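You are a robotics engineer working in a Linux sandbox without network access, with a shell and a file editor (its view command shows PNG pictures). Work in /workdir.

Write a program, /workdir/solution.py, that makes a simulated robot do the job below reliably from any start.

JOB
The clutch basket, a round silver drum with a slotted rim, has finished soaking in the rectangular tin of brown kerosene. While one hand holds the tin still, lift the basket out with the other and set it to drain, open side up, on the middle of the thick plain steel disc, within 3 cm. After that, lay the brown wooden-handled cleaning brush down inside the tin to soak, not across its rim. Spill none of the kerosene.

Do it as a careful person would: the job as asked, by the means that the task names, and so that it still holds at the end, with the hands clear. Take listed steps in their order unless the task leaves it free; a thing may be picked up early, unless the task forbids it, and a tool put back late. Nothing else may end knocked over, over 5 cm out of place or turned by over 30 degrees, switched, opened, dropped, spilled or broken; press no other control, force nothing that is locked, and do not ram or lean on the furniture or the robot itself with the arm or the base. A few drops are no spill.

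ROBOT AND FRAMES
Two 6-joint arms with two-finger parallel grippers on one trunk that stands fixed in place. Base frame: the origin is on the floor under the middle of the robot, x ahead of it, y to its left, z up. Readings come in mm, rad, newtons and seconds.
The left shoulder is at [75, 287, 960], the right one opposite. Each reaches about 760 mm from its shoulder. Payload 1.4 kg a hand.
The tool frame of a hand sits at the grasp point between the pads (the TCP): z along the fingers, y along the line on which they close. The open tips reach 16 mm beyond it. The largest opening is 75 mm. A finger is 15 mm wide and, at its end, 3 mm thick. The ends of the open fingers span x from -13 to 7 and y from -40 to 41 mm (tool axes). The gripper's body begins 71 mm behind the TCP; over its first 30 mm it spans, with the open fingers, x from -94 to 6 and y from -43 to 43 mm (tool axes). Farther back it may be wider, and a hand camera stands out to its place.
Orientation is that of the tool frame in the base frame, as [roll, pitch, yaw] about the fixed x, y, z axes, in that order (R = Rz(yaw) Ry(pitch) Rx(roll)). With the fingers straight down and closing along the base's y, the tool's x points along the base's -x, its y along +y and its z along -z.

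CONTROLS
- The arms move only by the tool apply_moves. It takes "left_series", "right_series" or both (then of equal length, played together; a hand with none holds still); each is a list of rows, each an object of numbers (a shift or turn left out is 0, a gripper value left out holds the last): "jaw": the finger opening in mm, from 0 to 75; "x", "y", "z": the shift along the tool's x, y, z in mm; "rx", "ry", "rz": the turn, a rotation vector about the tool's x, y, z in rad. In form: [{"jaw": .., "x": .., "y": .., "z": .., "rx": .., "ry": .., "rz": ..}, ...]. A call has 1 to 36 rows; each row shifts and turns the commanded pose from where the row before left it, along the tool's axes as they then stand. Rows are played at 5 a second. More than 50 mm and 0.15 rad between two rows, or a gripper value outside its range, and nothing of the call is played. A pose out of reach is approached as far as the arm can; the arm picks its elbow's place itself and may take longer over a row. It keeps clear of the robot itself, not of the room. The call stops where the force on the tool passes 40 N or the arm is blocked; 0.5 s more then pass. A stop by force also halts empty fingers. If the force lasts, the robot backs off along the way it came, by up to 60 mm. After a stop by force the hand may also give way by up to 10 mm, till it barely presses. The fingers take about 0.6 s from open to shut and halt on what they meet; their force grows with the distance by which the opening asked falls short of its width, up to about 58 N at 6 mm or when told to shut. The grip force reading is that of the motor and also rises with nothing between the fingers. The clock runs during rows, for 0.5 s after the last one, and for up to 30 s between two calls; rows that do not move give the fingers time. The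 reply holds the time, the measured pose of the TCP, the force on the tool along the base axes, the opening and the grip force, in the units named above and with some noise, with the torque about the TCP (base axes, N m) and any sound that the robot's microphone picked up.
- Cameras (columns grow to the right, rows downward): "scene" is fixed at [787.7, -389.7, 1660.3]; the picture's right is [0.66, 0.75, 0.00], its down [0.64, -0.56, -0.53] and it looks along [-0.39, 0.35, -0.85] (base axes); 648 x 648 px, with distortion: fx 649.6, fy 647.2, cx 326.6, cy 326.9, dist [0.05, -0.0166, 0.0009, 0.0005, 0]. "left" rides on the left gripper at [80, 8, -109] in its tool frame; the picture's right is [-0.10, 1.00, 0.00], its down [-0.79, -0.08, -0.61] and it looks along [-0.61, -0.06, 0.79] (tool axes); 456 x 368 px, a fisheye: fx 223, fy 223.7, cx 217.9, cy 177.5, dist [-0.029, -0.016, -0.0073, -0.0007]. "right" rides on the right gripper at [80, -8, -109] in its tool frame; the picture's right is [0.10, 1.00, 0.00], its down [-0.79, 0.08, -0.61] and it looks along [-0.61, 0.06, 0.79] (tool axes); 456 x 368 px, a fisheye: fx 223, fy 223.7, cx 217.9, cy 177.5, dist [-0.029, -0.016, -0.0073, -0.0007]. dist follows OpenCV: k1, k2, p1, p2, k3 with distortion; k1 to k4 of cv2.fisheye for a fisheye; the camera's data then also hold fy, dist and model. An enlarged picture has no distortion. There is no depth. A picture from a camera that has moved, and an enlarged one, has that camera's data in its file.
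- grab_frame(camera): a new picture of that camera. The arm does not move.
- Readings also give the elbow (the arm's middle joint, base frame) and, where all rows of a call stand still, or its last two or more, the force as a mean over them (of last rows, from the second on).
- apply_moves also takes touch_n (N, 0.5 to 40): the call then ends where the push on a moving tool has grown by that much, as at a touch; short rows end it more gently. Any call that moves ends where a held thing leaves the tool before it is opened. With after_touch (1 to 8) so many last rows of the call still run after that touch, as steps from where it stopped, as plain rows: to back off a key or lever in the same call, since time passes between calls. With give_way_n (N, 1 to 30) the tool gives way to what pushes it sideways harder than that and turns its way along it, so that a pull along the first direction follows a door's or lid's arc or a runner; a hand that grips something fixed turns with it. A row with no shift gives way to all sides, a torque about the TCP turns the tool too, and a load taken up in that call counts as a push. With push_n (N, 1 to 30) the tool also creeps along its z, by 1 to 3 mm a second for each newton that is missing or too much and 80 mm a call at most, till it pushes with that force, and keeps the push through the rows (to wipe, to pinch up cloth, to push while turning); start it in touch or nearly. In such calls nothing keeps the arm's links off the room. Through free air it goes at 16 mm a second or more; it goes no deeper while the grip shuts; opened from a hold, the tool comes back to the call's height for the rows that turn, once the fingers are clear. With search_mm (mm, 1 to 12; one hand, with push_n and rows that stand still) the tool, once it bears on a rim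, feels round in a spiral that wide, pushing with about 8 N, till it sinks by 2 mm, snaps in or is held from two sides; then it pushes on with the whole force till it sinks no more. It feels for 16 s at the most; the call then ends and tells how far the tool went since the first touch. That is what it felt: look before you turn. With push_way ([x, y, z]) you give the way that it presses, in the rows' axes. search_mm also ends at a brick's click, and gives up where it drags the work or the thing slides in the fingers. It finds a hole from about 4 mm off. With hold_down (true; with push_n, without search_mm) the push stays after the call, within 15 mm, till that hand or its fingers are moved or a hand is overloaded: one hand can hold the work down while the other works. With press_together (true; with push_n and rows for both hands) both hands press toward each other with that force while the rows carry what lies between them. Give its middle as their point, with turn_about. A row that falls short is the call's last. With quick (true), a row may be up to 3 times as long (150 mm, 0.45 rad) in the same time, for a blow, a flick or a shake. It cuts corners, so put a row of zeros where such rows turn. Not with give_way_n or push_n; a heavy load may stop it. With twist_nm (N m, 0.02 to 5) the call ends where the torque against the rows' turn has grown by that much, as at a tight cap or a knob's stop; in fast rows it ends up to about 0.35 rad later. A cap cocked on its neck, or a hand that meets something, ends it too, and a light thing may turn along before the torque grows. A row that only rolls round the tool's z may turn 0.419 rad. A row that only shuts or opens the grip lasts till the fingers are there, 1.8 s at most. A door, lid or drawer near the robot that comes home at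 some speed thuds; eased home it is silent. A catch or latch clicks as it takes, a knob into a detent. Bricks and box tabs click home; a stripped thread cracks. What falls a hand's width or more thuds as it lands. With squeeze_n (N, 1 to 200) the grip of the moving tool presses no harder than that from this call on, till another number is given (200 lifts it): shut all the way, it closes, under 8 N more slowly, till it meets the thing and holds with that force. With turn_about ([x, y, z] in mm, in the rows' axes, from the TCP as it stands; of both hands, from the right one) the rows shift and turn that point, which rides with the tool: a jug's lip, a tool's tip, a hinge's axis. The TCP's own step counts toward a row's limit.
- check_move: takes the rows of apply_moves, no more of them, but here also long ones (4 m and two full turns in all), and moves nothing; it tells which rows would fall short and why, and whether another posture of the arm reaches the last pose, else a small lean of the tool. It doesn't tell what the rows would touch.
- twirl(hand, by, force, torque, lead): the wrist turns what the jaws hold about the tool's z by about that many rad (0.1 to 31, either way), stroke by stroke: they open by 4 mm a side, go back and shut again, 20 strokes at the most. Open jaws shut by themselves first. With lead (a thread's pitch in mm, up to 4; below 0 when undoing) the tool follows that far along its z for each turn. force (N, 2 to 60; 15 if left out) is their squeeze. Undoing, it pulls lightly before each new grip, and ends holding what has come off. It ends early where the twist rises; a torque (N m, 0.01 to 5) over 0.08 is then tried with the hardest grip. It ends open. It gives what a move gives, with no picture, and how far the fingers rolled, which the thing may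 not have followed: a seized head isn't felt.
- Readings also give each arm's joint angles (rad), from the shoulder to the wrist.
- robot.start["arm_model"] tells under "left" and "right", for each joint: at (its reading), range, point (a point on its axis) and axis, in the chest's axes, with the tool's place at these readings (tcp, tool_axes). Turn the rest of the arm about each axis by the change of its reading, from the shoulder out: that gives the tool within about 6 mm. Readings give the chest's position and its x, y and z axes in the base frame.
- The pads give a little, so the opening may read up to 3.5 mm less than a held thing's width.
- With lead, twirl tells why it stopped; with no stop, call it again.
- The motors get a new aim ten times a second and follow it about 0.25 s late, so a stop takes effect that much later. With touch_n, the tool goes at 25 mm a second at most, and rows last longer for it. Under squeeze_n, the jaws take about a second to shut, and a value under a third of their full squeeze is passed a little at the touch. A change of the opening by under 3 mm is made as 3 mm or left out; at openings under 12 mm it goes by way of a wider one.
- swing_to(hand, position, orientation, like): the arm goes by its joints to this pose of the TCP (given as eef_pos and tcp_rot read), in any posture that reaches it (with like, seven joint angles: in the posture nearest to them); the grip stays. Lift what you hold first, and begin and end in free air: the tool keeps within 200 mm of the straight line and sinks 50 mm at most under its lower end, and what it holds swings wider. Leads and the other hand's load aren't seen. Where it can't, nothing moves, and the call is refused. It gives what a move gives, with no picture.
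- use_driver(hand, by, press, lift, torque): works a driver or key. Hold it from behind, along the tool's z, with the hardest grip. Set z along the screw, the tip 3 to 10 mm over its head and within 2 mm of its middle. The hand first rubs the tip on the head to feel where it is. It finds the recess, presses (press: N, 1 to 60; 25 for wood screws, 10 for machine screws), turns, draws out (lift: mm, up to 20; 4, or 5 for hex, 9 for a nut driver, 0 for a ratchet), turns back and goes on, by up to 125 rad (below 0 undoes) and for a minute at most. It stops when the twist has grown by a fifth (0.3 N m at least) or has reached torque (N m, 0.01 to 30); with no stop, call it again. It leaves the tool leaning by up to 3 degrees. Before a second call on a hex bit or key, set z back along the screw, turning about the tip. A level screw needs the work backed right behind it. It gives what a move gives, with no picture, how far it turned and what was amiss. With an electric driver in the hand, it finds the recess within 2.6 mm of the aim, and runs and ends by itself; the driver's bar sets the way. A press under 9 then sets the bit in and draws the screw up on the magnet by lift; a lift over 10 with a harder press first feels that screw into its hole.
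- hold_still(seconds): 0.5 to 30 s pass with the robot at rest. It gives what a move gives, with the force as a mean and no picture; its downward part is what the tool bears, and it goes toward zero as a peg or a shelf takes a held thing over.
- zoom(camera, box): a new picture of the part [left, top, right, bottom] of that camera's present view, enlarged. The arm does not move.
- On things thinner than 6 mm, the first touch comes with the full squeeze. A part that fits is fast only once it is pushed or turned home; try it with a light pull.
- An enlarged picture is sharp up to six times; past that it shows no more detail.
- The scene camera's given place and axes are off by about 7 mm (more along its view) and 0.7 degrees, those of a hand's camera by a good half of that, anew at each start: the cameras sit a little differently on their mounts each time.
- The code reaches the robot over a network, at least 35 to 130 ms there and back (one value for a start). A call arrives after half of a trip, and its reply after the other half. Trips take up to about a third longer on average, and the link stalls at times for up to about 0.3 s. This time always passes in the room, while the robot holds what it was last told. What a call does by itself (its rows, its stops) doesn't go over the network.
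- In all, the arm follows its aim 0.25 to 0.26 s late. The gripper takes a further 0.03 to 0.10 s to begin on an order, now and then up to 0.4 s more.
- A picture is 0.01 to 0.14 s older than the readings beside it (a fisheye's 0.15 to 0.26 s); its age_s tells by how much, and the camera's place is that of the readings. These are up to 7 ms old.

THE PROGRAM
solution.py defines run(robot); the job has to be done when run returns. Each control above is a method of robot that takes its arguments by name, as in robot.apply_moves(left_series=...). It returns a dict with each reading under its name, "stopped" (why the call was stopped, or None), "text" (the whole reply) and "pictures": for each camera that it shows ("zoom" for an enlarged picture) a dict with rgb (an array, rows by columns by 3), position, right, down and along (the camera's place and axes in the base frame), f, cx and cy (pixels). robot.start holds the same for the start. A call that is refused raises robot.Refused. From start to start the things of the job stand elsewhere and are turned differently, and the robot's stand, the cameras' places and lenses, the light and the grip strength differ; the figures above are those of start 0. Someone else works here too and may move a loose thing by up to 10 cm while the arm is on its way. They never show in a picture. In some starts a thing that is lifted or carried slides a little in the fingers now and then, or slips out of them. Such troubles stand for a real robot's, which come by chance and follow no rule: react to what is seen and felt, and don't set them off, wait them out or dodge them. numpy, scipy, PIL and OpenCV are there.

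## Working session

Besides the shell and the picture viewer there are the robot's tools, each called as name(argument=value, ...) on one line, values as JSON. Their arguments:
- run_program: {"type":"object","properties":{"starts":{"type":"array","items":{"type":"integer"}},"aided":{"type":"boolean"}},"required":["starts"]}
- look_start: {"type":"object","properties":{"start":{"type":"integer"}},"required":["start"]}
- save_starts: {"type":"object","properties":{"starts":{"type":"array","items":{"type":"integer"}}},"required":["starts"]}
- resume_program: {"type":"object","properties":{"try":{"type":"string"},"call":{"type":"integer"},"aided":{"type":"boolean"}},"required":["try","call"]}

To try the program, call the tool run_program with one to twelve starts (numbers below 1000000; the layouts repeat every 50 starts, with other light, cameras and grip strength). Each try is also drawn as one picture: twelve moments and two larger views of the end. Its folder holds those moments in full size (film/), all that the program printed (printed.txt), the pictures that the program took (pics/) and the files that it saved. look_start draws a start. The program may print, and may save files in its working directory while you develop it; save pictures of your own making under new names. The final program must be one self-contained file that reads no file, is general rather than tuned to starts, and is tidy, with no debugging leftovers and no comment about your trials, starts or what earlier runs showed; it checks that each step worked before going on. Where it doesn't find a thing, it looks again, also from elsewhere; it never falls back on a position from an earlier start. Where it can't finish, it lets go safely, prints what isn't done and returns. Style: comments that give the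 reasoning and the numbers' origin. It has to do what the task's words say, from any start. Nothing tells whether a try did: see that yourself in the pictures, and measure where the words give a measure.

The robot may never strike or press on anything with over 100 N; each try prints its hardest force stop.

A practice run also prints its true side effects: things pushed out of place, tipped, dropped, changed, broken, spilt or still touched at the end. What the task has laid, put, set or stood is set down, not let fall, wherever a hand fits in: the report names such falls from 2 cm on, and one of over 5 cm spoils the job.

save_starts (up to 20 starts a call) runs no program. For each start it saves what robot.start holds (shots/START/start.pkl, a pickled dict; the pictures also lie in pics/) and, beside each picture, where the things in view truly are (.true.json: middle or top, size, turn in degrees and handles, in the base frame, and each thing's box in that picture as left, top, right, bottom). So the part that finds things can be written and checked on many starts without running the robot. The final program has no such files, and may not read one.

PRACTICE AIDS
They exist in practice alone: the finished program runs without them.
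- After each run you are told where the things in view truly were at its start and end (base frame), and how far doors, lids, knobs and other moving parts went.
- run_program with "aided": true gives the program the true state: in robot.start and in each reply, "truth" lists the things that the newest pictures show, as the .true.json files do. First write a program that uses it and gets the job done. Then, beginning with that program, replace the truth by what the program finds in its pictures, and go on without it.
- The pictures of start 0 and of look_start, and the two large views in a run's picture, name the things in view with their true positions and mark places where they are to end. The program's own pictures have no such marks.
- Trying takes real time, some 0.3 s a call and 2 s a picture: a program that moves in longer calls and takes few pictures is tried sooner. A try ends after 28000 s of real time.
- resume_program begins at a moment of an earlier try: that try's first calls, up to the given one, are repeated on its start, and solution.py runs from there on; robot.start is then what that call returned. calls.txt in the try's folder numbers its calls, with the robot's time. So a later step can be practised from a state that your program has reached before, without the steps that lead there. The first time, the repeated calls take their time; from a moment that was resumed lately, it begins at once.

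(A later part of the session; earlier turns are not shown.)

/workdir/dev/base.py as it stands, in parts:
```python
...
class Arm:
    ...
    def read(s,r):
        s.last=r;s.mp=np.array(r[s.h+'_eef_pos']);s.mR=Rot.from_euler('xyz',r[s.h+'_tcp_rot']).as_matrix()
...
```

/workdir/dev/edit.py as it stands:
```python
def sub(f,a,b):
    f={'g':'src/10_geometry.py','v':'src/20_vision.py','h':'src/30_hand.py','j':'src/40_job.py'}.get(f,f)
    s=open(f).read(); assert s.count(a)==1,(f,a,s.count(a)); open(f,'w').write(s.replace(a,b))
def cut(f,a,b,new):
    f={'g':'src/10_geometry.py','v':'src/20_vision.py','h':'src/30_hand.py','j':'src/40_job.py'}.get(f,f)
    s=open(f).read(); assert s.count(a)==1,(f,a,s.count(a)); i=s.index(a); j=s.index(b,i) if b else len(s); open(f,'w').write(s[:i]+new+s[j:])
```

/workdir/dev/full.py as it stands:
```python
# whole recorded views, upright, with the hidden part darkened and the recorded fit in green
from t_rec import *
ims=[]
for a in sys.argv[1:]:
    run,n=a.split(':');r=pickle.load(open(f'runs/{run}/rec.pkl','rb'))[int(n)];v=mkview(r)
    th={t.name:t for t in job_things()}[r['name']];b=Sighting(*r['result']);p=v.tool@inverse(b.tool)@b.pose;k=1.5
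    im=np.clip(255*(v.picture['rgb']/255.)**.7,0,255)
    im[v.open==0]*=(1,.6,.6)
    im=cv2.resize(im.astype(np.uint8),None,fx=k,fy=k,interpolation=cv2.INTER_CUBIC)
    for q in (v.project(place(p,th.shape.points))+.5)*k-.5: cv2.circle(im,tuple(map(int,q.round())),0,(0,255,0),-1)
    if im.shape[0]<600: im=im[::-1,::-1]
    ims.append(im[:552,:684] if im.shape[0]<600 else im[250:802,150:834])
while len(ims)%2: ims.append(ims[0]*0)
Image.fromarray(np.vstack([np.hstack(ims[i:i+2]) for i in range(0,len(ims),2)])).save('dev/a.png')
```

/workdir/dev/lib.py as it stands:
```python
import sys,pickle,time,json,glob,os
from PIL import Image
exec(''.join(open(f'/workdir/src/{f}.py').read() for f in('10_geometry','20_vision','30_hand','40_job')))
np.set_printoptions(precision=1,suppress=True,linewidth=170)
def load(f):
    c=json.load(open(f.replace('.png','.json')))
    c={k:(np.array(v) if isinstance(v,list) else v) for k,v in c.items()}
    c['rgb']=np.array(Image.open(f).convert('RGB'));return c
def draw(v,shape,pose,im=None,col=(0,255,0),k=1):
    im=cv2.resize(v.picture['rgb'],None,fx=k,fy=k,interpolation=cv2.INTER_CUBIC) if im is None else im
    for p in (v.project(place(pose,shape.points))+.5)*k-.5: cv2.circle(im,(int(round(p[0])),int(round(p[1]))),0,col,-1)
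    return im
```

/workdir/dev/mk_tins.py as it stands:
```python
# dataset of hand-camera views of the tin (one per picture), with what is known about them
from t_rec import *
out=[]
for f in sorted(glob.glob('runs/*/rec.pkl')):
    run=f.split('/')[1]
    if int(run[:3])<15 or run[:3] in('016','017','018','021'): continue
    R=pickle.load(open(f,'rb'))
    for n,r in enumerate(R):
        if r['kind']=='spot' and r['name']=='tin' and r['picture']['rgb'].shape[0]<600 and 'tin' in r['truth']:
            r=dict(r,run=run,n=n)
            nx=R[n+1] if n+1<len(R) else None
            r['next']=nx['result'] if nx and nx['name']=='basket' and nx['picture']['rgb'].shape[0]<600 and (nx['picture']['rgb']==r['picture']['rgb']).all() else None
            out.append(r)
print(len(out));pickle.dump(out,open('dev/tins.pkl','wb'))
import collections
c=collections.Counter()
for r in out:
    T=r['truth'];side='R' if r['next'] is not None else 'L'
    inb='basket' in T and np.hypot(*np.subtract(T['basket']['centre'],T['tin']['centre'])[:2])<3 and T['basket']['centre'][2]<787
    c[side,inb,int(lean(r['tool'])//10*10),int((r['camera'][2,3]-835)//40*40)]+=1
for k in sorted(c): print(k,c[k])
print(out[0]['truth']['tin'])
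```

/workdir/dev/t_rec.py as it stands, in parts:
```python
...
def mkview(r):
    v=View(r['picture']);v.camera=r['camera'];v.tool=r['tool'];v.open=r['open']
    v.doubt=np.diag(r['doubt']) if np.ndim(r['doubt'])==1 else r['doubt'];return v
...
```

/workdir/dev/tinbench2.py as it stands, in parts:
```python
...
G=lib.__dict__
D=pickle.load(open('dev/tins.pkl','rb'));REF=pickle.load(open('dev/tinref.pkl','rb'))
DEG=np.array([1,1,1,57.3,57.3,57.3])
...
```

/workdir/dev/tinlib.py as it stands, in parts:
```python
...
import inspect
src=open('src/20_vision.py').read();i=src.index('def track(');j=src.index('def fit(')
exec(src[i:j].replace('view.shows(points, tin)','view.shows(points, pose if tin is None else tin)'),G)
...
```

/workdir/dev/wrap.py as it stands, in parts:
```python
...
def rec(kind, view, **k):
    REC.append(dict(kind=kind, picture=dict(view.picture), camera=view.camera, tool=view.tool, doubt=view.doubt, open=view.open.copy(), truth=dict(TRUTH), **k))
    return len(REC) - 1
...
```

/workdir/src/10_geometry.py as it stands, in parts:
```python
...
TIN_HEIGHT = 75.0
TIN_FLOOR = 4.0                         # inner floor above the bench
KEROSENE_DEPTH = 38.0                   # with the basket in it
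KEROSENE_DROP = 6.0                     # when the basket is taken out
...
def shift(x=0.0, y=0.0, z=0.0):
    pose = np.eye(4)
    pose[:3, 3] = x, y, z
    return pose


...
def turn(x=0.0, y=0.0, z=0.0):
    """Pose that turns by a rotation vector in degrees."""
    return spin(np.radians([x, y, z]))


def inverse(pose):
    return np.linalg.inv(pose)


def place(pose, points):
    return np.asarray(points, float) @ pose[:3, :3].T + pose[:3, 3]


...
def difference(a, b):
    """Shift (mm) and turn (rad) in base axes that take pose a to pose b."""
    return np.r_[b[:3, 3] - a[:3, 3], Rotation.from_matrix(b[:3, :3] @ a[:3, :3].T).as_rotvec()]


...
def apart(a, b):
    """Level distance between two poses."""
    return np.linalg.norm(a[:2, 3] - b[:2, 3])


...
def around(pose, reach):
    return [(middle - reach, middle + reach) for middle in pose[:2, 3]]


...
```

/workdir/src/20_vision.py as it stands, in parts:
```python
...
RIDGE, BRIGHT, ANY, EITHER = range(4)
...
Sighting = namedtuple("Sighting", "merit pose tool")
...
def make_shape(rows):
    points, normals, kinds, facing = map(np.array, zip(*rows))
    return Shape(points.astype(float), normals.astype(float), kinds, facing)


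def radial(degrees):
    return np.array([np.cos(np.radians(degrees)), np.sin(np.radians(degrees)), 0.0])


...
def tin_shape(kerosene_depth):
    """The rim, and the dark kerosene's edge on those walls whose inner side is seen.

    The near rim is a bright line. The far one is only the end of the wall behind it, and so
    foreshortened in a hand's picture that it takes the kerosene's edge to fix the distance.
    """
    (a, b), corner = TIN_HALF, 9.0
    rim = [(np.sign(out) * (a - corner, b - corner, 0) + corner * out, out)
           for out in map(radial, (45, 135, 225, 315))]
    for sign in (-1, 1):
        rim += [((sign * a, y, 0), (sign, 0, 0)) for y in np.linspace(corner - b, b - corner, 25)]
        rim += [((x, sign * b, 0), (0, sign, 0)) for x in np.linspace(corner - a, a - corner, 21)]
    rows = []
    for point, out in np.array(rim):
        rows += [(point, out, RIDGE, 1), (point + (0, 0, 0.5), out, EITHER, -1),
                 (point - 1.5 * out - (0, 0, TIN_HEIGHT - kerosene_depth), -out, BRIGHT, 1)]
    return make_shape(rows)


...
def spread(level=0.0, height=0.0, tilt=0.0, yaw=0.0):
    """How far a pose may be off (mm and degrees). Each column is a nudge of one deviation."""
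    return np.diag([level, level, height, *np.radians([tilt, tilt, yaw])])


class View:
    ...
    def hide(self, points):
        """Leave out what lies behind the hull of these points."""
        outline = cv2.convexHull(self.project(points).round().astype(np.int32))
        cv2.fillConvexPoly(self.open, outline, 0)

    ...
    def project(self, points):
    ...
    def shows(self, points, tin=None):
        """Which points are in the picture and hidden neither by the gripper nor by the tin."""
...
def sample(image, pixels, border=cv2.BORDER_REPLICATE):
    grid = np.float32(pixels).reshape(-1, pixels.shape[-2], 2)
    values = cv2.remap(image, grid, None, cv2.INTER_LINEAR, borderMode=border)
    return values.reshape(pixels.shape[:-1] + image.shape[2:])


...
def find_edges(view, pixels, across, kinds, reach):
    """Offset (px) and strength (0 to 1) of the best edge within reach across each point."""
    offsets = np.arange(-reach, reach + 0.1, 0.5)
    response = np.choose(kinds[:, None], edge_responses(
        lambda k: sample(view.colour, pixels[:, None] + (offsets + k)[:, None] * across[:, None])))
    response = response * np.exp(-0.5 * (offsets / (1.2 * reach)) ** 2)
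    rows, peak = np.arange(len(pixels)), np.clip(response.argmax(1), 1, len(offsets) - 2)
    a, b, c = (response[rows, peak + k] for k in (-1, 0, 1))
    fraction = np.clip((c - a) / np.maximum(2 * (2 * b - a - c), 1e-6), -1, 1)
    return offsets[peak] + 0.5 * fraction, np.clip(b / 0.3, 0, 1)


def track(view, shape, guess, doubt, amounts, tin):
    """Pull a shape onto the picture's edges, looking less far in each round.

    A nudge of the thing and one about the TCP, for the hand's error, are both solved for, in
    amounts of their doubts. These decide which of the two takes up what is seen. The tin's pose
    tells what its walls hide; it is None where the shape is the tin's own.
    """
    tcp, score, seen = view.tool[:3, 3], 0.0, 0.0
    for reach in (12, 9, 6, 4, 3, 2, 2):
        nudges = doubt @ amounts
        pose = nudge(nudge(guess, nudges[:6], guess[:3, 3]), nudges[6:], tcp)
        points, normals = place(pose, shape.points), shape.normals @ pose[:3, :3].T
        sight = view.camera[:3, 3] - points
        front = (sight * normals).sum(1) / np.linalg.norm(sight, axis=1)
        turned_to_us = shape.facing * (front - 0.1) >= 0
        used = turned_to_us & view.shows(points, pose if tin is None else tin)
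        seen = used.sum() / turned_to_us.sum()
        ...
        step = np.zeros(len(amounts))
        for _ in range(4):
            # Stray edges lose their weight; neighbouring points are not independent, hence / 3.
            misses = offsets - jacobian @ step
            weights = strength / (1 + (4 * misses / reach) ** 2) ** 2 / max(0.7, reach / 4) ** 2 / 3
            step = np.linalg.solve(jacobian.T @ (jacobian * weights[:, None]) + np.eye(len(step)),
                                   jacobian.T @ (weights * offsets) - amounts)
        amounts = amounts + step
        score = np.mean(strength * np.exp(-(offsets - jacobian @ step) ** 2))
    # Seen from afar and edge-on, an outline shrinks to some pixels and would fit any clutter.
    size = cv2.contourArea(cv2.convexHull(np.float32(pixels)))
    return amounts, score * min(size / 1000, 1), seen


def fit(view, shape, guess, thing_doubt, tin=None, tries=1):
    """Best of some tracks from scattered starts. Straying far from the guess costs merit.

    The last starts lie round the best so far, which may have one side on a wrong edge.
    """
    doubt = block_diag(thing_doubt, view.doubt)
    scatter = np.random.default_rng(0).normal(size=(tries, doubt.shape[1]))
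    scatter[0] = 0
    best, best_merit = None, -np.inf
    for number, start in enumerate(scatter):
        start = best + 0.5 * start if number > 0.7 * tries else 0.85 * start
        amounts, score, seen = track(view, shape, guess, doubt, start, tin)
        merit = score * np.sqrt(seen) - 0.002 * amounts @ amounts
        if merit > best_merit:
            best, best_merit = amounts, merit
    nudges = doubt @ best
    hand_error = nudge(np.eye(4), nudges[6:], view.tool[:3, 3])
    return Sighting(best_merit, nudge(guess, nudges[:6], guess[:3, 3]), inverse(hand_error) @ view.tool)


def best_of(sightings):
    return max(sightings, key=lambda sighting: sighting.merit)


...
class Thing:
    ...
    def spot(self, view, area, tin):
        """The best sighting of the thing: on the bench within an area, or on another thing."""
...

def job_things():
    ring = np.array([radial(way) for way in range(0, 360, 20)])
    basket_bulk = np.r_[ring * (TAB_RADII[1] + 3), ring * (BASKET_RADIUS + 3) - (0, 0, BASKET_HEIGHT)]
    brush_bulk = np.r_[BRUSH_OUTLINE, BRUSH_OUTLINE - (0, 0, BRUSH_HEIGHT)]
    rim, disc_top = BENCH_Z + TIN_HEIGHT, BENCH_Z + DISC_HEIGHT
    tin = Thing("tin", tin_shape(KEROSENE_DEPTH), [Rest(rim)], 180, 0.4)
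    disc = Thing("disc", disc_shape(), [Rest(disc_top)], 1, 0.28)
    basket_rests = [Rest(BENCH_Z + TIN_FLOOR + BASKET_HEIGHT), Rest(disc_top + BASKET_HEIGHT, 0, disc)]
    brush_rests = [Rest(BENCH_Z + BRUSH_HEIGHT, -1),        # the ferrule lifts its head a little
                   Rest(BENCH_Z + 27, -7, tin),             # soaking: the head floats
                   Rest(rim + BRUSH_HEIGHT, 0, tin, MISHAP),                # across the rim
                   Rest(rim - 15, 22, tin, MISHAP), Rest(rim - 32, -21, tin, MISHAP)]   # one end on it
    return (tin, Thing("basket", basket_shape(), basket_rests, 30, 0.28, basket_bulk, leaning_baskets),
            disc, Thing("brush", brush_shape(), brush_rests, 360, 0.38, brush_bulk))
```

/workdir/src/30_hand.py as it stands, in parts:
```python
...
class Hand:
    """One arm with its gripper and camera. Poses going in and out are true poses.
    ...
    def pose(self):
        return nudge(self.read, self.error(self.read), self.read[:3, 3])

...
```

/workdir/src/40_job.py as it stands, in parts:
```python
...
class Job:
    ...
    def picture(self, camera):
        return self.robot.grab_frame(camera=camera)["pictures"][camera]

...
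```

```bash
cd /workdir && cut -c1-150 runs/023_start10/log.txt | awk '($1>120 && $1<160) || ($1>470 && $1<482)' | grep -v MISS; python3 dev/full.py 023_start10:23 023_start10:24 023_start10:6 023_start10:21
```

```text
122.3 #19 spot tin left m0.70 [604.2  68.  835. ] y-2 p-0 r0 hand [ 0.   0.   1.2  0.3  0.2 -0.1] T[610.0, 70.0, 797.0] y-90.0 s0
122.3 #20 spot basket left m0.78 [604.5  63.5 807. ] y-19 p-0 r0 hand [ 0.1  0.2  0.  -0.2 -0.3  0.1] T[609.0, 66.0, 785.0] y-77.0 s0
124.5 left plan [557.7 173.6 825. ] az-2 t37
127.3 #21 spot tin left m0.76 [604.5  65.4 835. ] y-1 p-0 r0 hand [ 0.1 -0.  -1.2 -0.3  0.5  0.2] T[610.0, 70.0, 797.0] y-90.0 s0
131.4 #22 spot tin left m0.70 [605.3  67.7 835. ] y-1 p-0 r0 hand [-0.1 -0.1 -0.1 -0.   0.4 -0.1] T[610.0, 70.0, 797.0] y-90.0 s0
135.8 left lowered [557.  172.5 825. ] az-1 t37 [-0.9 -0.1 -1.4 -0.  -0.   0. ]
138.9 left grip 3.5
139.9 right plan [600.6   3.  799.4] az-4 t44
145.2 #23 spot tin right m0.66 [609.7  73.8 835. ] y-2 p-0 r0 hand [-3.2 -4.9  7.8  0.8  0.8  0.6] T[610.0, 70.0, 797.0] y-90.0 s0
145.2 #24 spot basket right m0.62 [602.8  59.7 807. ] y-18 p-0 r0 hand [ 0.1  0.2 -4.2 -0.6 -0.3  0. ] T[609.0, 66.0, 785.0] y-77.0 s0
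153.7 left release [556.5 171.6 824.2] az-1 t37
156.4 #25 spot tin left m0.85 [603.6  65.  835. ] y-1 p-0 r0 hand [ 0.1  0.1 -1.5 -0.2 -0.2  0.2] T[610.0, 70.0, 797.0] y-90.0 s0
158.3 left plan [606.5 120.2 800.4] az-3 t26
471.9 left grip 3.2
472.9 right plan [603.    3.9 799.4] az-3 t44
477.3 #89 spot tin right m0.62 [604.   66.3 835. ] y-0 p-0 r0 hand [ 0.2  0.1  0.7 -0.2 -0.5 -0. ] T[612.0, 69.0, 797.0] y-91.0 s0
477.3 #90 spot basket right m0.65 [602.4  63.2 807. ] y-17 p-0 r0 hand [ 0.1  0.1 -1.3 -0.1 -0.2  0.1] T[611.0, 66.0, 785.0] y-79.0 s0
481.1 #91 spot tin right m0.55 [606.   63.8 835. ] y-0 p-0 r0 hand [-0.1  0.2  0.7 -0.2  0.4  0.1] T[612.0, 69.0, 797.0] y-91.0 s0
481.1 #92 spot basket right m0.59 [603.6  60.7 807. ] y-17 p-0 r0 hand [-0.1 -0.  -0.9 -0.  -0.5  0.1] T[611.0, 66.0, 785.0] y-79.0 s0
```

View /workdir/dev/a.png

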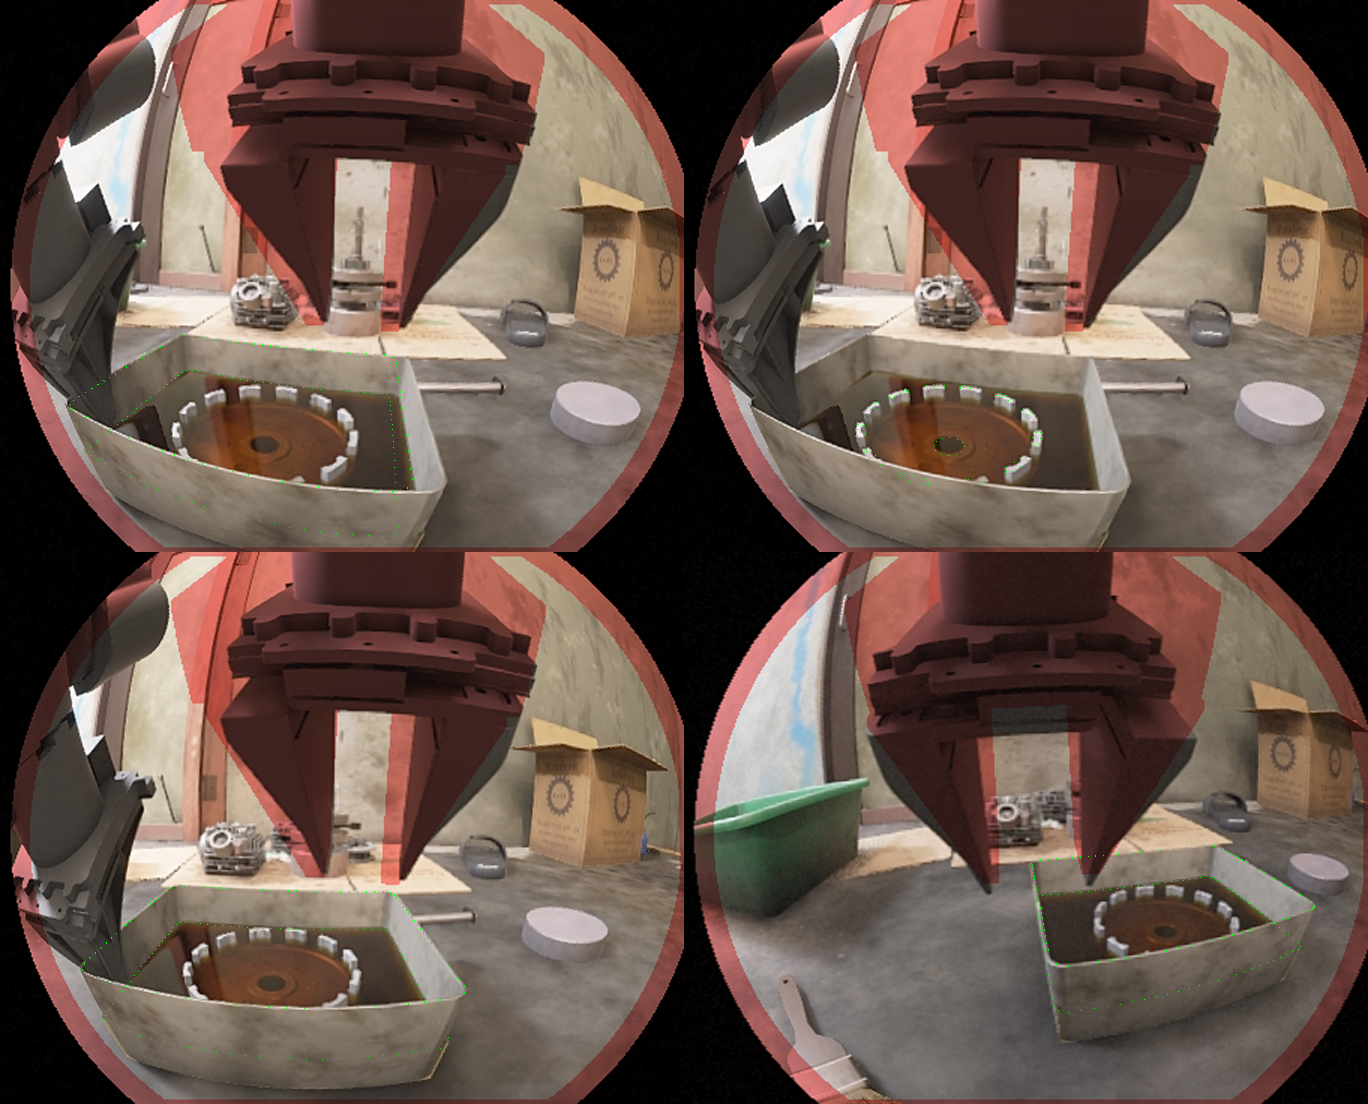

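```bash
cd /workdir && python3 dev/mk_tins.py | head -1 && cat > dev/tinref2.py <<'E'
# reference: best of many tracks, with both long and short first reaches
from t_rec import *
import lib
from multiprocessing import Pool
G=lib.__dict__
D=pickle.load(open('dev/tins.pkl','rb'))
def truepose(r):
    T=r['truth']['tin'];return shift(*T['centre'][:2],835)@turn(z=T['yaw']+90)
def hasbasket(r):
    T=r['truth'];return 'basket' in T and np.hypot(*np.subtract(T['basket']['centre'],T['tin']['centre'])[:2])<40 and T['basket']['centre'][2]<787
src=open('src/20_vision.py').read();src=src[src.index('def track('):src.index('def fit(')]
long=G['track'];exec(src.replace('(12, 9, 6, 4, 3, 2, 2)','(5, 4, 3, 2, 2)'),G);short=G['track']
def one(i):
    r=D[i];S=tin_shape(38. if hasbasket(r) else 32.);v=mkview(r);tin=truepose(r)
    def put(tool): v.camera=tool@inverse(v.tool)@v.camera;v.tool=tool
    b=Sighting(*r['result']);start=v.tool
    cands=[]
    for tool in (start,tin@inverse(b.pose)@b.tool):
        put(tool);v.doubt=spread(8,10,3,2);G['track']=long;cands.append(fit(v,S,tin,spread(),None,40))
    for k in range(2):
        put(best_of(cands).tool);v.doubt=spread(8,8,1.5,1.5);G['track']=short;cands.append(fit(v,S,tin,spread(),None,40))
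    put(best_of(cands).tool);v.doubt=spread(15,15,4,4);b=fit(v,S,tin,spread(),None,1)
    return b.merit,b.tool,hasbasket(r)
with Pool(2) as p: R=p.map(one,range(len(D)),4)
pickle.dump(R,open('dev/tinref.pkl','wb'))
print(np.percentile([r[0] for r in R],[1,5,10,25,50,75])*100)
for r,q in zip(D,R):
    if r['run'][:3]=='023':
        b=Sighting(*r['result']);e=difference(inverse(truepose(r))@q[1],inverse(b.pose)@b.tool)*[1,1,1,57,57,57]
        if np.linalg.norm(e[:3])>6: print(r['run'],r['n'],f'{b.merit:.2f} ref {q[0]:.2f}',e)
E
time python3 dev/tinref2.py
```

```text
527
[31.4 45.  49.5 59.5 65.6 72. ]
023_start1 8 0.59 ref 0.62 [-8.   7.5  8.8 -0.3  1.3 -0.4]
023_start10 89 0.62 ref 0.63 [ 5.3 11.7 -6.5 -0.5 -1.4 -0.7]
023_start13 11 0.48 ref 0.49 [ 4.4 -4.1 -3.8  0.7 -0.9  0.7]
023_start3 6 0.58 ref 0.61 [ 1.1  6.5 -2.7 -0.3 -0.6 -0.4]
real	4m57.588s
user	9m44.770s
sys	0m1.116s
```

```bash
cd /workdir && cat > dev/tinshow.py <<'E'
from tinbench2 import *
def tile(r,tool,pose,full=True,k=2.5):
    v=mkview(r);v.camera=tool@inverse(v.tool)@v.camera;S=tin_shape(38. if full else 32.)
    P,N=place(pose,S.points),S.normals@pose[:3,:3].T;sight=v.camera[:3,3]-P
    front=(sight*N).sum(1)/np.linalg.norm(sight,axis=1);turned=S.facing*(front-.1)>=0;used=turned&v.shows(P,pose)
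    px=v.project(P);al=v.project(P+np.cross(N,(0,0,1)))-px;ac=al[:,::-1]*(1,-1);ac/=np.linalg.norm(ac,axis=1)[:,None]
    ac*=np.sign(((v.project(P+N)-px)*ac).sum(1))[:,None]
    off,st=find_edges(v,px,ac,S.kinds,2);sc=st*np.exp(-off**2)
    im=cv2.resize(np.clip(255*(v.picture['rgb']/255.)**.7,0,255).astype(np.uint8),None,fx=k,fy=k,interpolation=cv2.INTER_CUBIC)
    for q,s,u,t in zip((px+.5)*k-.5,sc,used,turned):
        if t: cv2.circle(im,tuple(map(int,q.round())),2 if u else 1,(int(255*(1-s)),int(255*s),0) if u else (0,0,255),-1)
    print('score',sc[used].mean().round(2),'seen',(used.sum()/turned.sum()).round(2))
    c=(px.mean(0)*k).astype(int);im=np.pad(im,((400,400),(400,400),(0,0)))
    return im[c[1]+400-230:c[1]+400+230,c[0]+400-390:c[0]+400+390][::-1,::-1]
if __name__=='__main__':
    ims=[]
    for a in sys.argv[1:]:
        run,n=a.split(':');i=[j for j,r in enumerate(D) if r['run']==run and r['n']==int(n)][0];r=D[i];b=Sighting(*r['result'])
        ims.append(np.hstack([tile(r,b.tool,b.pose,REF[i][2]),tile(r,REF[i][1],truepose(r),REF[i][2])]))
    Image.fromarray(np.vstack(ims)).save('dev/a.png')
E
python3 dev/tinshow.py 023_start10:89 023_start1:8
```

```text
score 0.64 seen 0.93
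score 0.65 seen 0.93
score 0.61 seen 0.91
score 0.66 seen 0.87
```

View /workdir/dev/a.png

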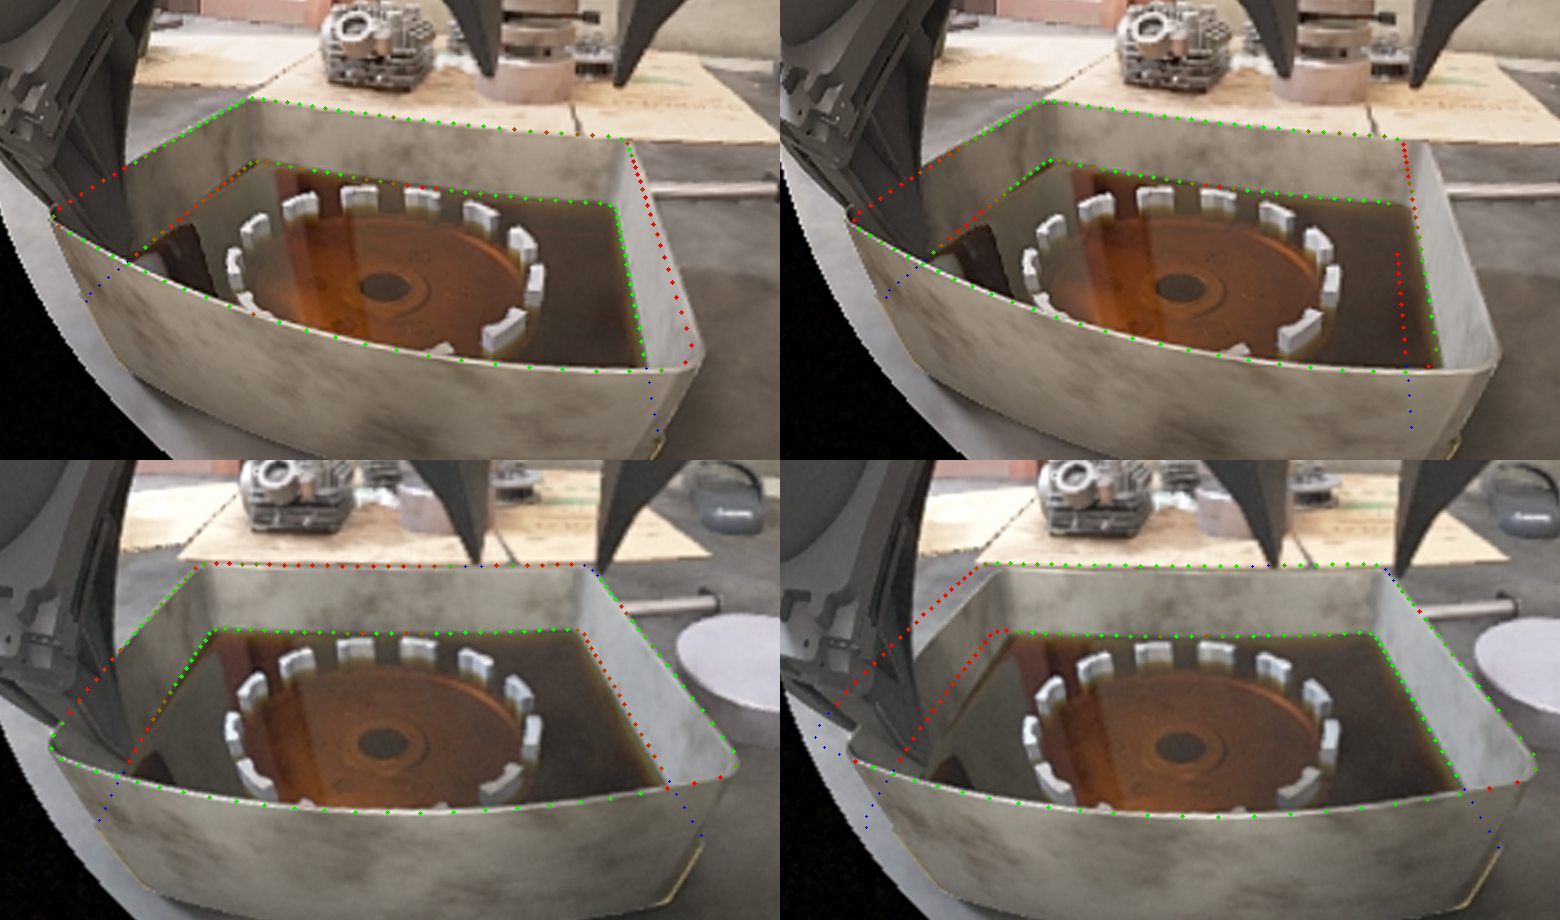

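```bash
cd /workdir && cat > dev/tincal.py <<'E'
from tinbench2 import *
src=open('src/20_vision.py').read();src=src[src.index('def track('):src.index('def fit(')]
exec(src.replace('(12, 9, 6, 4, 3, 2, 2)','(5, 4, 3, 2, 2)'),G)
def mkshape(p,full):
    (a,b),corner=(p['a'],p['b']),p['corner']
    rim=[(np.sign(out)*(a-corner,b-corner,0)+corner*out,out) for out in map(radial,(45,135,225,315))]
    for sign in (-1,1):
        rim+=[((sign*a,y,0),(sign,0,0)) for y in np.linspace(corner-b,b-corner,25)]
        rim+=[((x,sign*b,0),(0,sign,0)) for x in np.linspace(corner-a,a-corner,21)]
    rows=[]
    for point,out in np.array(rim):
        rows+=[(point,out,RIDGE,1),(point+p['out']*out+(0,0,p['up']),out,EITHER,-1),(point-p['inset']*out-(0,0,p['full'] if full else p['drained']),-out,BRIGHT,1)]
    return make_shape(rows)
idx=[i for i in range(0,len(D),2) if REF[i][0]>.5]
V={}
for i in idx:
    v=mkview(D[i]);v.camera=REF[i][1]@inverse(v.tool)@v.camera;v.tool=REF[i][1];v.doubt=spread(15,15,4,4);V[i]=v
def ev(p):
    S={f:mkshape(p,f) for f in (True,False)}
    return np.mean([fit(V[i],S[bool(REF[i][2])],truepose(D[i]),spread(),None,1).merit for i in idx])
p=dict(a=84.2,b=104.,corner=9,out=0,up=.5,inset=1.5,full=37,drained=43)
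with Pool(2) as pool:
    best=ev(p);print(len(idx),best)
    for step in (1,1,.5,.5,.25):
        for k in ('out','up','inset','full','drained','a'):
            while True:
                c=[dict(p,**{k:p[k]+s*step}) for s in (-1,1)];e=pool.map(ev,c)
                if max(e)<=best: break
                best=max(e);p=c[int(np.argmax(e))]
        print(round(best,3),p,flush=True)
E
time python3 dev/tincal.py
```

```text
233 0.6666329256834025
0.669 {'a': 85.2, 'b': 104.0, 'corner': 9, 'out': 0, 'up': 0.5, 'inset': 1.5, 'full': 37, 'drained': 43}
0.67 {'a': 85.2, 'b': 104.0, 'corner': 9, 'out': 1, 'up': 0.5, 'inset': 1.5, 'full': 37, 'drained': 43}
0.675 {'a': 84.7, 'b': 104.0, 'corner': 9, 'out': 0.5, 'up': 0.5, 'inset': 2.0, 'full': 36.5, 'drained': 42.5}
0.677 {'a': 84.7, 'b': 104.0, 'corner': 9, 'out': 0.5, 'up': 0.5, 'inset': 2.5, 'full': 36.0, 'drained': 42.0}
0.679 {'a': 84.7, 'b': 104.0, 'corner': 9, 'out': 0.75, 'up': 0.75, 'inset': 2.5, 'full': 35.5, 'drained': 41.75}
real	1m2.414s
user	1m59.450s
sys	0m0.467s
```

```bash
cd /workdir && cat > dev/tinbench3.py <<'E'
# the program's own procedure (tin, then basket) on recorded right-hand views; error of basket relative to tin
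from tinbench2 import *
SRC=open('src/20_vision.py').read()
CAL=[('(point + (0, 0, 0.5), out, EITHER, -1)','(point + 0.8 * out + (0, 0, 0.8), out, EITHER, -1)'),('point - 1.5 * out - (0, 0, TIN_HEIGHT - kerosene_depth)','point - 2.2 * out - (0, 0, TIN_HEIGHT - kerosene_depth - 1)')]
TOL=[('np.exp(-(offsets - jacobian @ step) ** 2))','np.exp(-(offsets - jacobian @ step) ** 2 / (1 + 0.6 * (gain ** 2).sum(1))))')]
R3=[('(12, 9, 6, 4, 3, 2, 2)','(12, 9, 6, 4, 3, 3, 2.5)')]
SAT=[('response = response * np.exp(','response = np.tanh(response / 0.5) * 0.55 * np.exp(')]
SAT=[('response = response * np.exp(-0.5 * (offsets / (1.2 * reach)) ** 2)','response = np.tanh(response / 0.5) * 0.55 * np.exp(-0.5 * (offsets / (1.2 * reach)) ** 2)')]
VAR=dict(A=[],B=CAL,C=CAL+TOL,D=CAL+TOL+SAT,E=CAL+TOL+SAT+R3,F=CAL+SAT)
def setup(name):
    s=SRC
    for a,b in VAR[name]: assert s.count(a)==1,a;s=s.replace(a,b)
    exec(s,G)
def one(i):
    r=D[i];v=mkview(r);tin,basket,disc,_=G['job_things']();T=r['truth']
    if v.doubt[3,3]>.05: v.doubt=Hand.FIRST_DOUBT
    tin.pose=r['pose'];disc.pose=shift(600,-400,786)
    b=tin.spot(v,around(tin.pose,130),None);tin.pose=b.pose
    v.camera=b.tool@inverse(v.tool)@v.camera;v.tool=b.tool;v.doubt=spread(2,4,1,1)
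    rel=inverse(truepose(r))@shift(*T['basket']['centre'][:2],807)@turn(z=T['basket']['yaw']+90)
    c=G['fit'](v,basket.shape,tin.pose@rel,spread(8,0,0,3),tin.pose,20)
    return [i,b.merit,c.merit,*((inverse(tin.pose)@c.pose)[:2,3]-rel[:2,3]),c.tool[2,3]-b.tool[2,3]]
def hasb(r):
    T=r['truth'];return 'basket' in T and np.hypot(*np.subtract(T['basket']['centre'],T['tin']['centre'])[:2])<40 and T['basket']['centre'][2]<787
if __name__=='__main__':
  idx=[i for i,r in enumerate(D) if r['next'] is not None and hasb(r) and r['pose'] is not None and not (r['run']=='019_start15' and r['n']>14)]
  for name in sys.argv[1:]:
    setup(name)
    with Pool(2) as p: R=np.array(p.map(one,idx,2))
    e=np.hypot(R[:,3],R[:,4])
    print(name,len(R),'err 50/90/97',np.percentile(e,[50,90,97]),'bias',np.median(R[:,3:],0),'tin merit',np.percentile(R[:,1],[0,5,50])*100,'basket',np.percentile(R[:,2],[0,5,50])*100)
    print('   ',[f"{D[int(q[0])]['run']}:{D[int(q[0])]['n']} m{q[1]:.2f} e{x:.0f}" for q,x in zip(R,e) if x>5],flush=True)
E
time python3 dev/tinbench3.py A C D
```

```text
A 188 err 50/90/97 [1.6 4.  6.4] bias [ 1.2 -0.2 -0.1] tin merit [33.3 44.4 57.6] basket [13.3 53.5 65.8]
    ['015_start3:12 m0.53 e8', '015_start30:7 m0.53 e7', '019_start1:6 m0.57 e7', '019_start1:18 m0.53 e6', '019_start24:6 m0.43 e6', '023_start10:23 m0.66 e5', '023_start10:34 m0.62 e5', '023_start10:45 m0.63 e6', '023_start10:56 m0.65 e6', '023_start10:67 m0.63 e6', '023_start10:78 m0.61 e6', '023_start13:7 m0.54 e8']
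C 188 err 50/90/97 [1.2 2.1 4.3] bias [ 0.8  0.1 -0.7] tin merit [32.5 51.1 63.7] basket [26.  61.7 71.7]
    ['015_start3:10 m0.52 e5', '015_start3:12 m0.55 e7', '015_start30:7 m0.54 e8']
D 188 err 50/90/97 [1.1 2.  4.6] bias [ 0.7  0.1 -0.9] tin merit [35.2 52.5 65.6] basket [31.  64.6 77. ]
    ['015_start3:6 m0.57 e5', '015_start3:8 m0.52 e5', '015_start3:10 m0.53 e5', '015_start3:12 m0.56 e7', '015_start30:7 m0.56 e8']
real	6m9.462s
user	11m50.681s
sys	0m12.940s
```

```bash
cd /workdir && cat > /tmp/e.py <<'E'
from edit import *
sub('v','''        rows += [(point, out, RIDGE, 1), (point + (0, 0, 0.5), out, EITHER, -1),
                 (point - 1.5 * out - (0, 0, TIN_HEIGHT - kerosene_depth), -out, BRIGHT, 1)]
''','''        rows += [(point, out, RIDGE, 1), (point + 0.8 * out + (0, 0, 0.8), out, EITHER, -1),
                 (point - 2.2 * out - (0, 0, TIN_HEIGHT - kerosene_depth), -out, BRIGHT, 1)]
''')
sub('g','KEROSENE_DEPTH = 38.0','KEROSENE_DEPTH = 39.0')
sub('v','''        score = np.mean(strength * np.exp(-(offsets - jacobian @ step) ** 2))
''','''        # An edge may be missed by a pixel, and by the 0.8 mm to which the shapes are known.
        slack = np.hypot(1, 0.8 * np.linalg.norm(gain, axis=1))
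        score = np.mean(strength * np.exp(-((offsets - jacobian @ step) / slack) ** 2))
''')
E
PYTHONPATH=dev python3 /tmp/e.py; python3 dev/tinshow.py 015_start3:12 015_start30:7; cat dev/wrong.py | head -40
```

```text
score 0.22 seen 0.66
score 0.57 seen 0.63
score 0.38 seen 0.68
score 0.53 seen 0.74
# merits of true fits, and of the best fit when the thing is not where it is expected (thing's hull masked / prior displaced)
from t_rec import *
import random,collections
random.seed(1);items=collections.defaultdict(list)
for f in sorted(glob.glob('runs/01[59]_*/rec.pkl')):
    for n,r in enumerate(pickle.load(open(f,'rb'))):
        T=r['truth'].get(r['name'])
        if r['kind']=='spot' and T and r['pose'] is not None and r['picture']['rgb'].shape[0]<600 and r['name']!='tin' and r['result'][0]>.35 and r['doubt'][3,3]<.03 and np.linalg.norm(r['result'][1][:2,3]-T['centre'][:2])<25: items[r['name']].append((f,n))
for name,l in items.items():
    out=[]
    for f,n in sorted(random.sample(l,min(len(l),30))):
        r=pickle.load(open(f,'rb'))[n];things={t.name:t for t in job_things()};th=things[name];things['tin'].pose=r['tin'];v=mkview(r);p=r['result'][1]
        th.pose=p;true=th.spot(v,around(p,130),r['tin']).merit
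        # expected 70 mm away: must be found where it is
        g=shift(*70*radial(random.uniform(0,360)))@p;th.pose=g;b=th.spot(v,around(g,130),r['tin']);found=b.merit if apart(b.pose,p)<15 else -b.merit
        v.hide(v.tool@inverse(r['result'][2])@p@np.c_[np.r_[th.shape.points*1.1,th.shape.points*1.1-(0,0,20)],np.ones(2*len(th.shape.points))].T) if 0 else v.hide(place(v.tool@inverse(r['result'][2])@p,np.r_[th.shape.points*1.15,th.shape.points*1.15-(0,0,20)]))
        out.append((true,found,th.spot(v,around(g,130),r['tin']).merit))
    print(name,len(out));print(np.sort(out,0)[[0,1,2,len(out)//2,-3,-2,-1]].T*100)
```

View /workdir/dev/a.png

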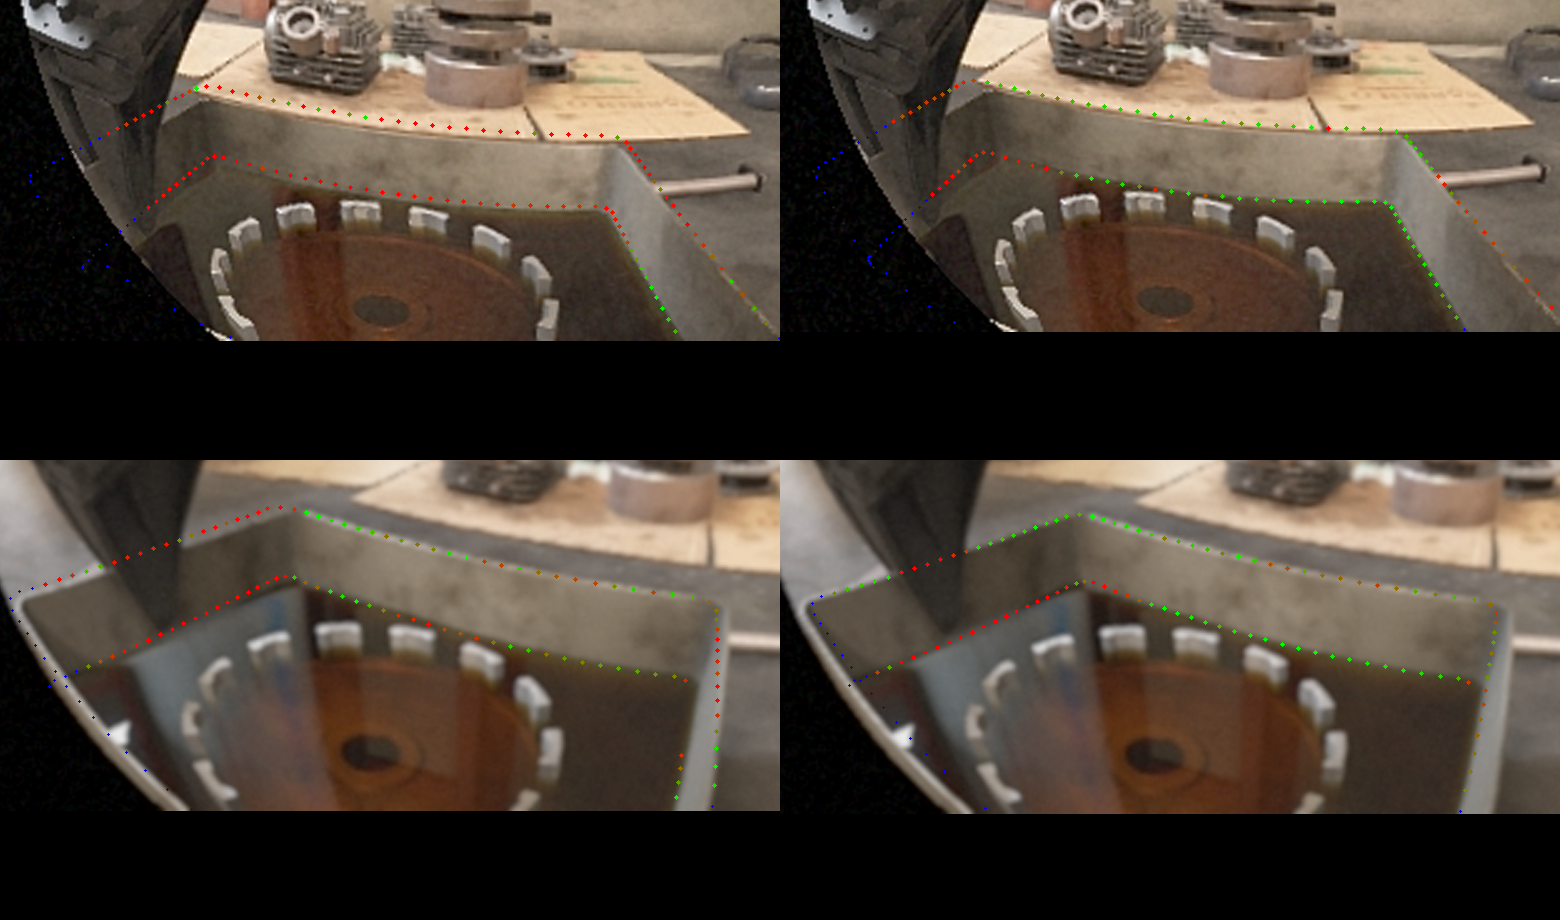

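```bash
cd /workdir && cat > dev/wrong.py <<'E'
# merits of true fits; of fits when the thing is 70 mm from where expected; and of the best clutter with the thing masked
from t_rec import *
import random,collections
from multiprocessing import Pool
random.seed(1);items=collections.defaultdict(list)
for f in sorted(glob.glob('runs/02[0234]_*/rec.pkl')):
    for n,r in enumerate(pickle.load(open(f,'rb'))):
        T=r['truth'].get(r['name'])
        if r['kind']=='spot' and T and r['pose'] is not None and r['picture']['rgb'].shape[0]<600 and r['result'][0]>.35 and r['doubt'][3,3]<.03 and np.linalg.norm(r['result'][1][:2,3]-T['centre'][:2])<25: items[r['name']].append(r)
def one(a):
    name,i=a;r=items[name][i];random.seed(i);things={t.name:t for t in job_things()};th=things[name];things['tin'].pose=r['tin'];v=mkview(r);p=r['result'][1];T=r['truth']
    things['disc'].pose=shift(*T['disc']['centre'][:2],786) if 'disc' in T else shift(600,-300,786)
    tin=r['tin']
    if name=='tin': tin=None;th.shape=tin_shape(39. if 'basket' in T and abs(T['basket']['centre'][1]-T['tin']['centre'][1])<50 else 33.)
    th.pose=p;true=th.spot(v,around(p,130),tin).merit
    g=shift(*70*radial(random.uniform(0,360)))@p;th.pose=g;b=th.spot(v,around(g,130),tin);found=b.merit if apart(b.pose,p)<15 else -b.merit
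    v.hide(place(v.tool@inverse(r['result'][2])@p,np.r_[th.shape.points*1.15,th.shape.points*1.15-(0,0,20)]))
    return true,found,th.spot(v,around(g,130),tin).merit
for name in sys.argv[1:]:
    l=random.sample(range(len(items[name])),min(len(items[name]),36))
    with Pool(2) as pool: out=pool.map(one,[(name,i) for i in l],1)
    print(name,len(out));print(np.sort(out,0)[[0,1,2,4,len(out)//2,-3,-2,-1]].T*100,flush=True)
E
time python3 dev/wrong.py tin disc basket brush
```

```text
tin 36
[[56.3 57.5 58.2 60.  67.5 79.2 84.8 87.1]
 [46.1 46.9 48.  49.9 57.4 69.1 74.8 76.9]
 [ 2.8  2.8  3.3  4.1 13.8 25.8 31.  31.8]]
disc 36
[[44.6 48.2 49.8 53.5 63.2 79.  79.  85. ]
 [34.7 36.6 39.7 43.4 53.3 69.  69.1 74.3]
 [ 0.   0.   0.   0.   2.5  8.7  9.8 16.7]]
basket 36
[[43.7 47.7 52.2 58.2 66.  83.1 83.2 83.6]
 [48.6 49.4 49.6 50.6 57.1 73.  73.1 73.6]
 [ 7.1 11.  11.5 12.6 24.8 32.3 35.2 36.1]]
brush 36
[[48.5 53.9 56.2 59.3 75.4 85.7 86.1 87.3]
 [41.4 43.9 48.4 51.4 65.2 75.7 76.  77.2]
 [ 3.6  3.8  5.7  6.  12.9 23.4 24.9 26.1]]
real	3m16.776s
user	6m15.868s
sys	0m6.024s
```

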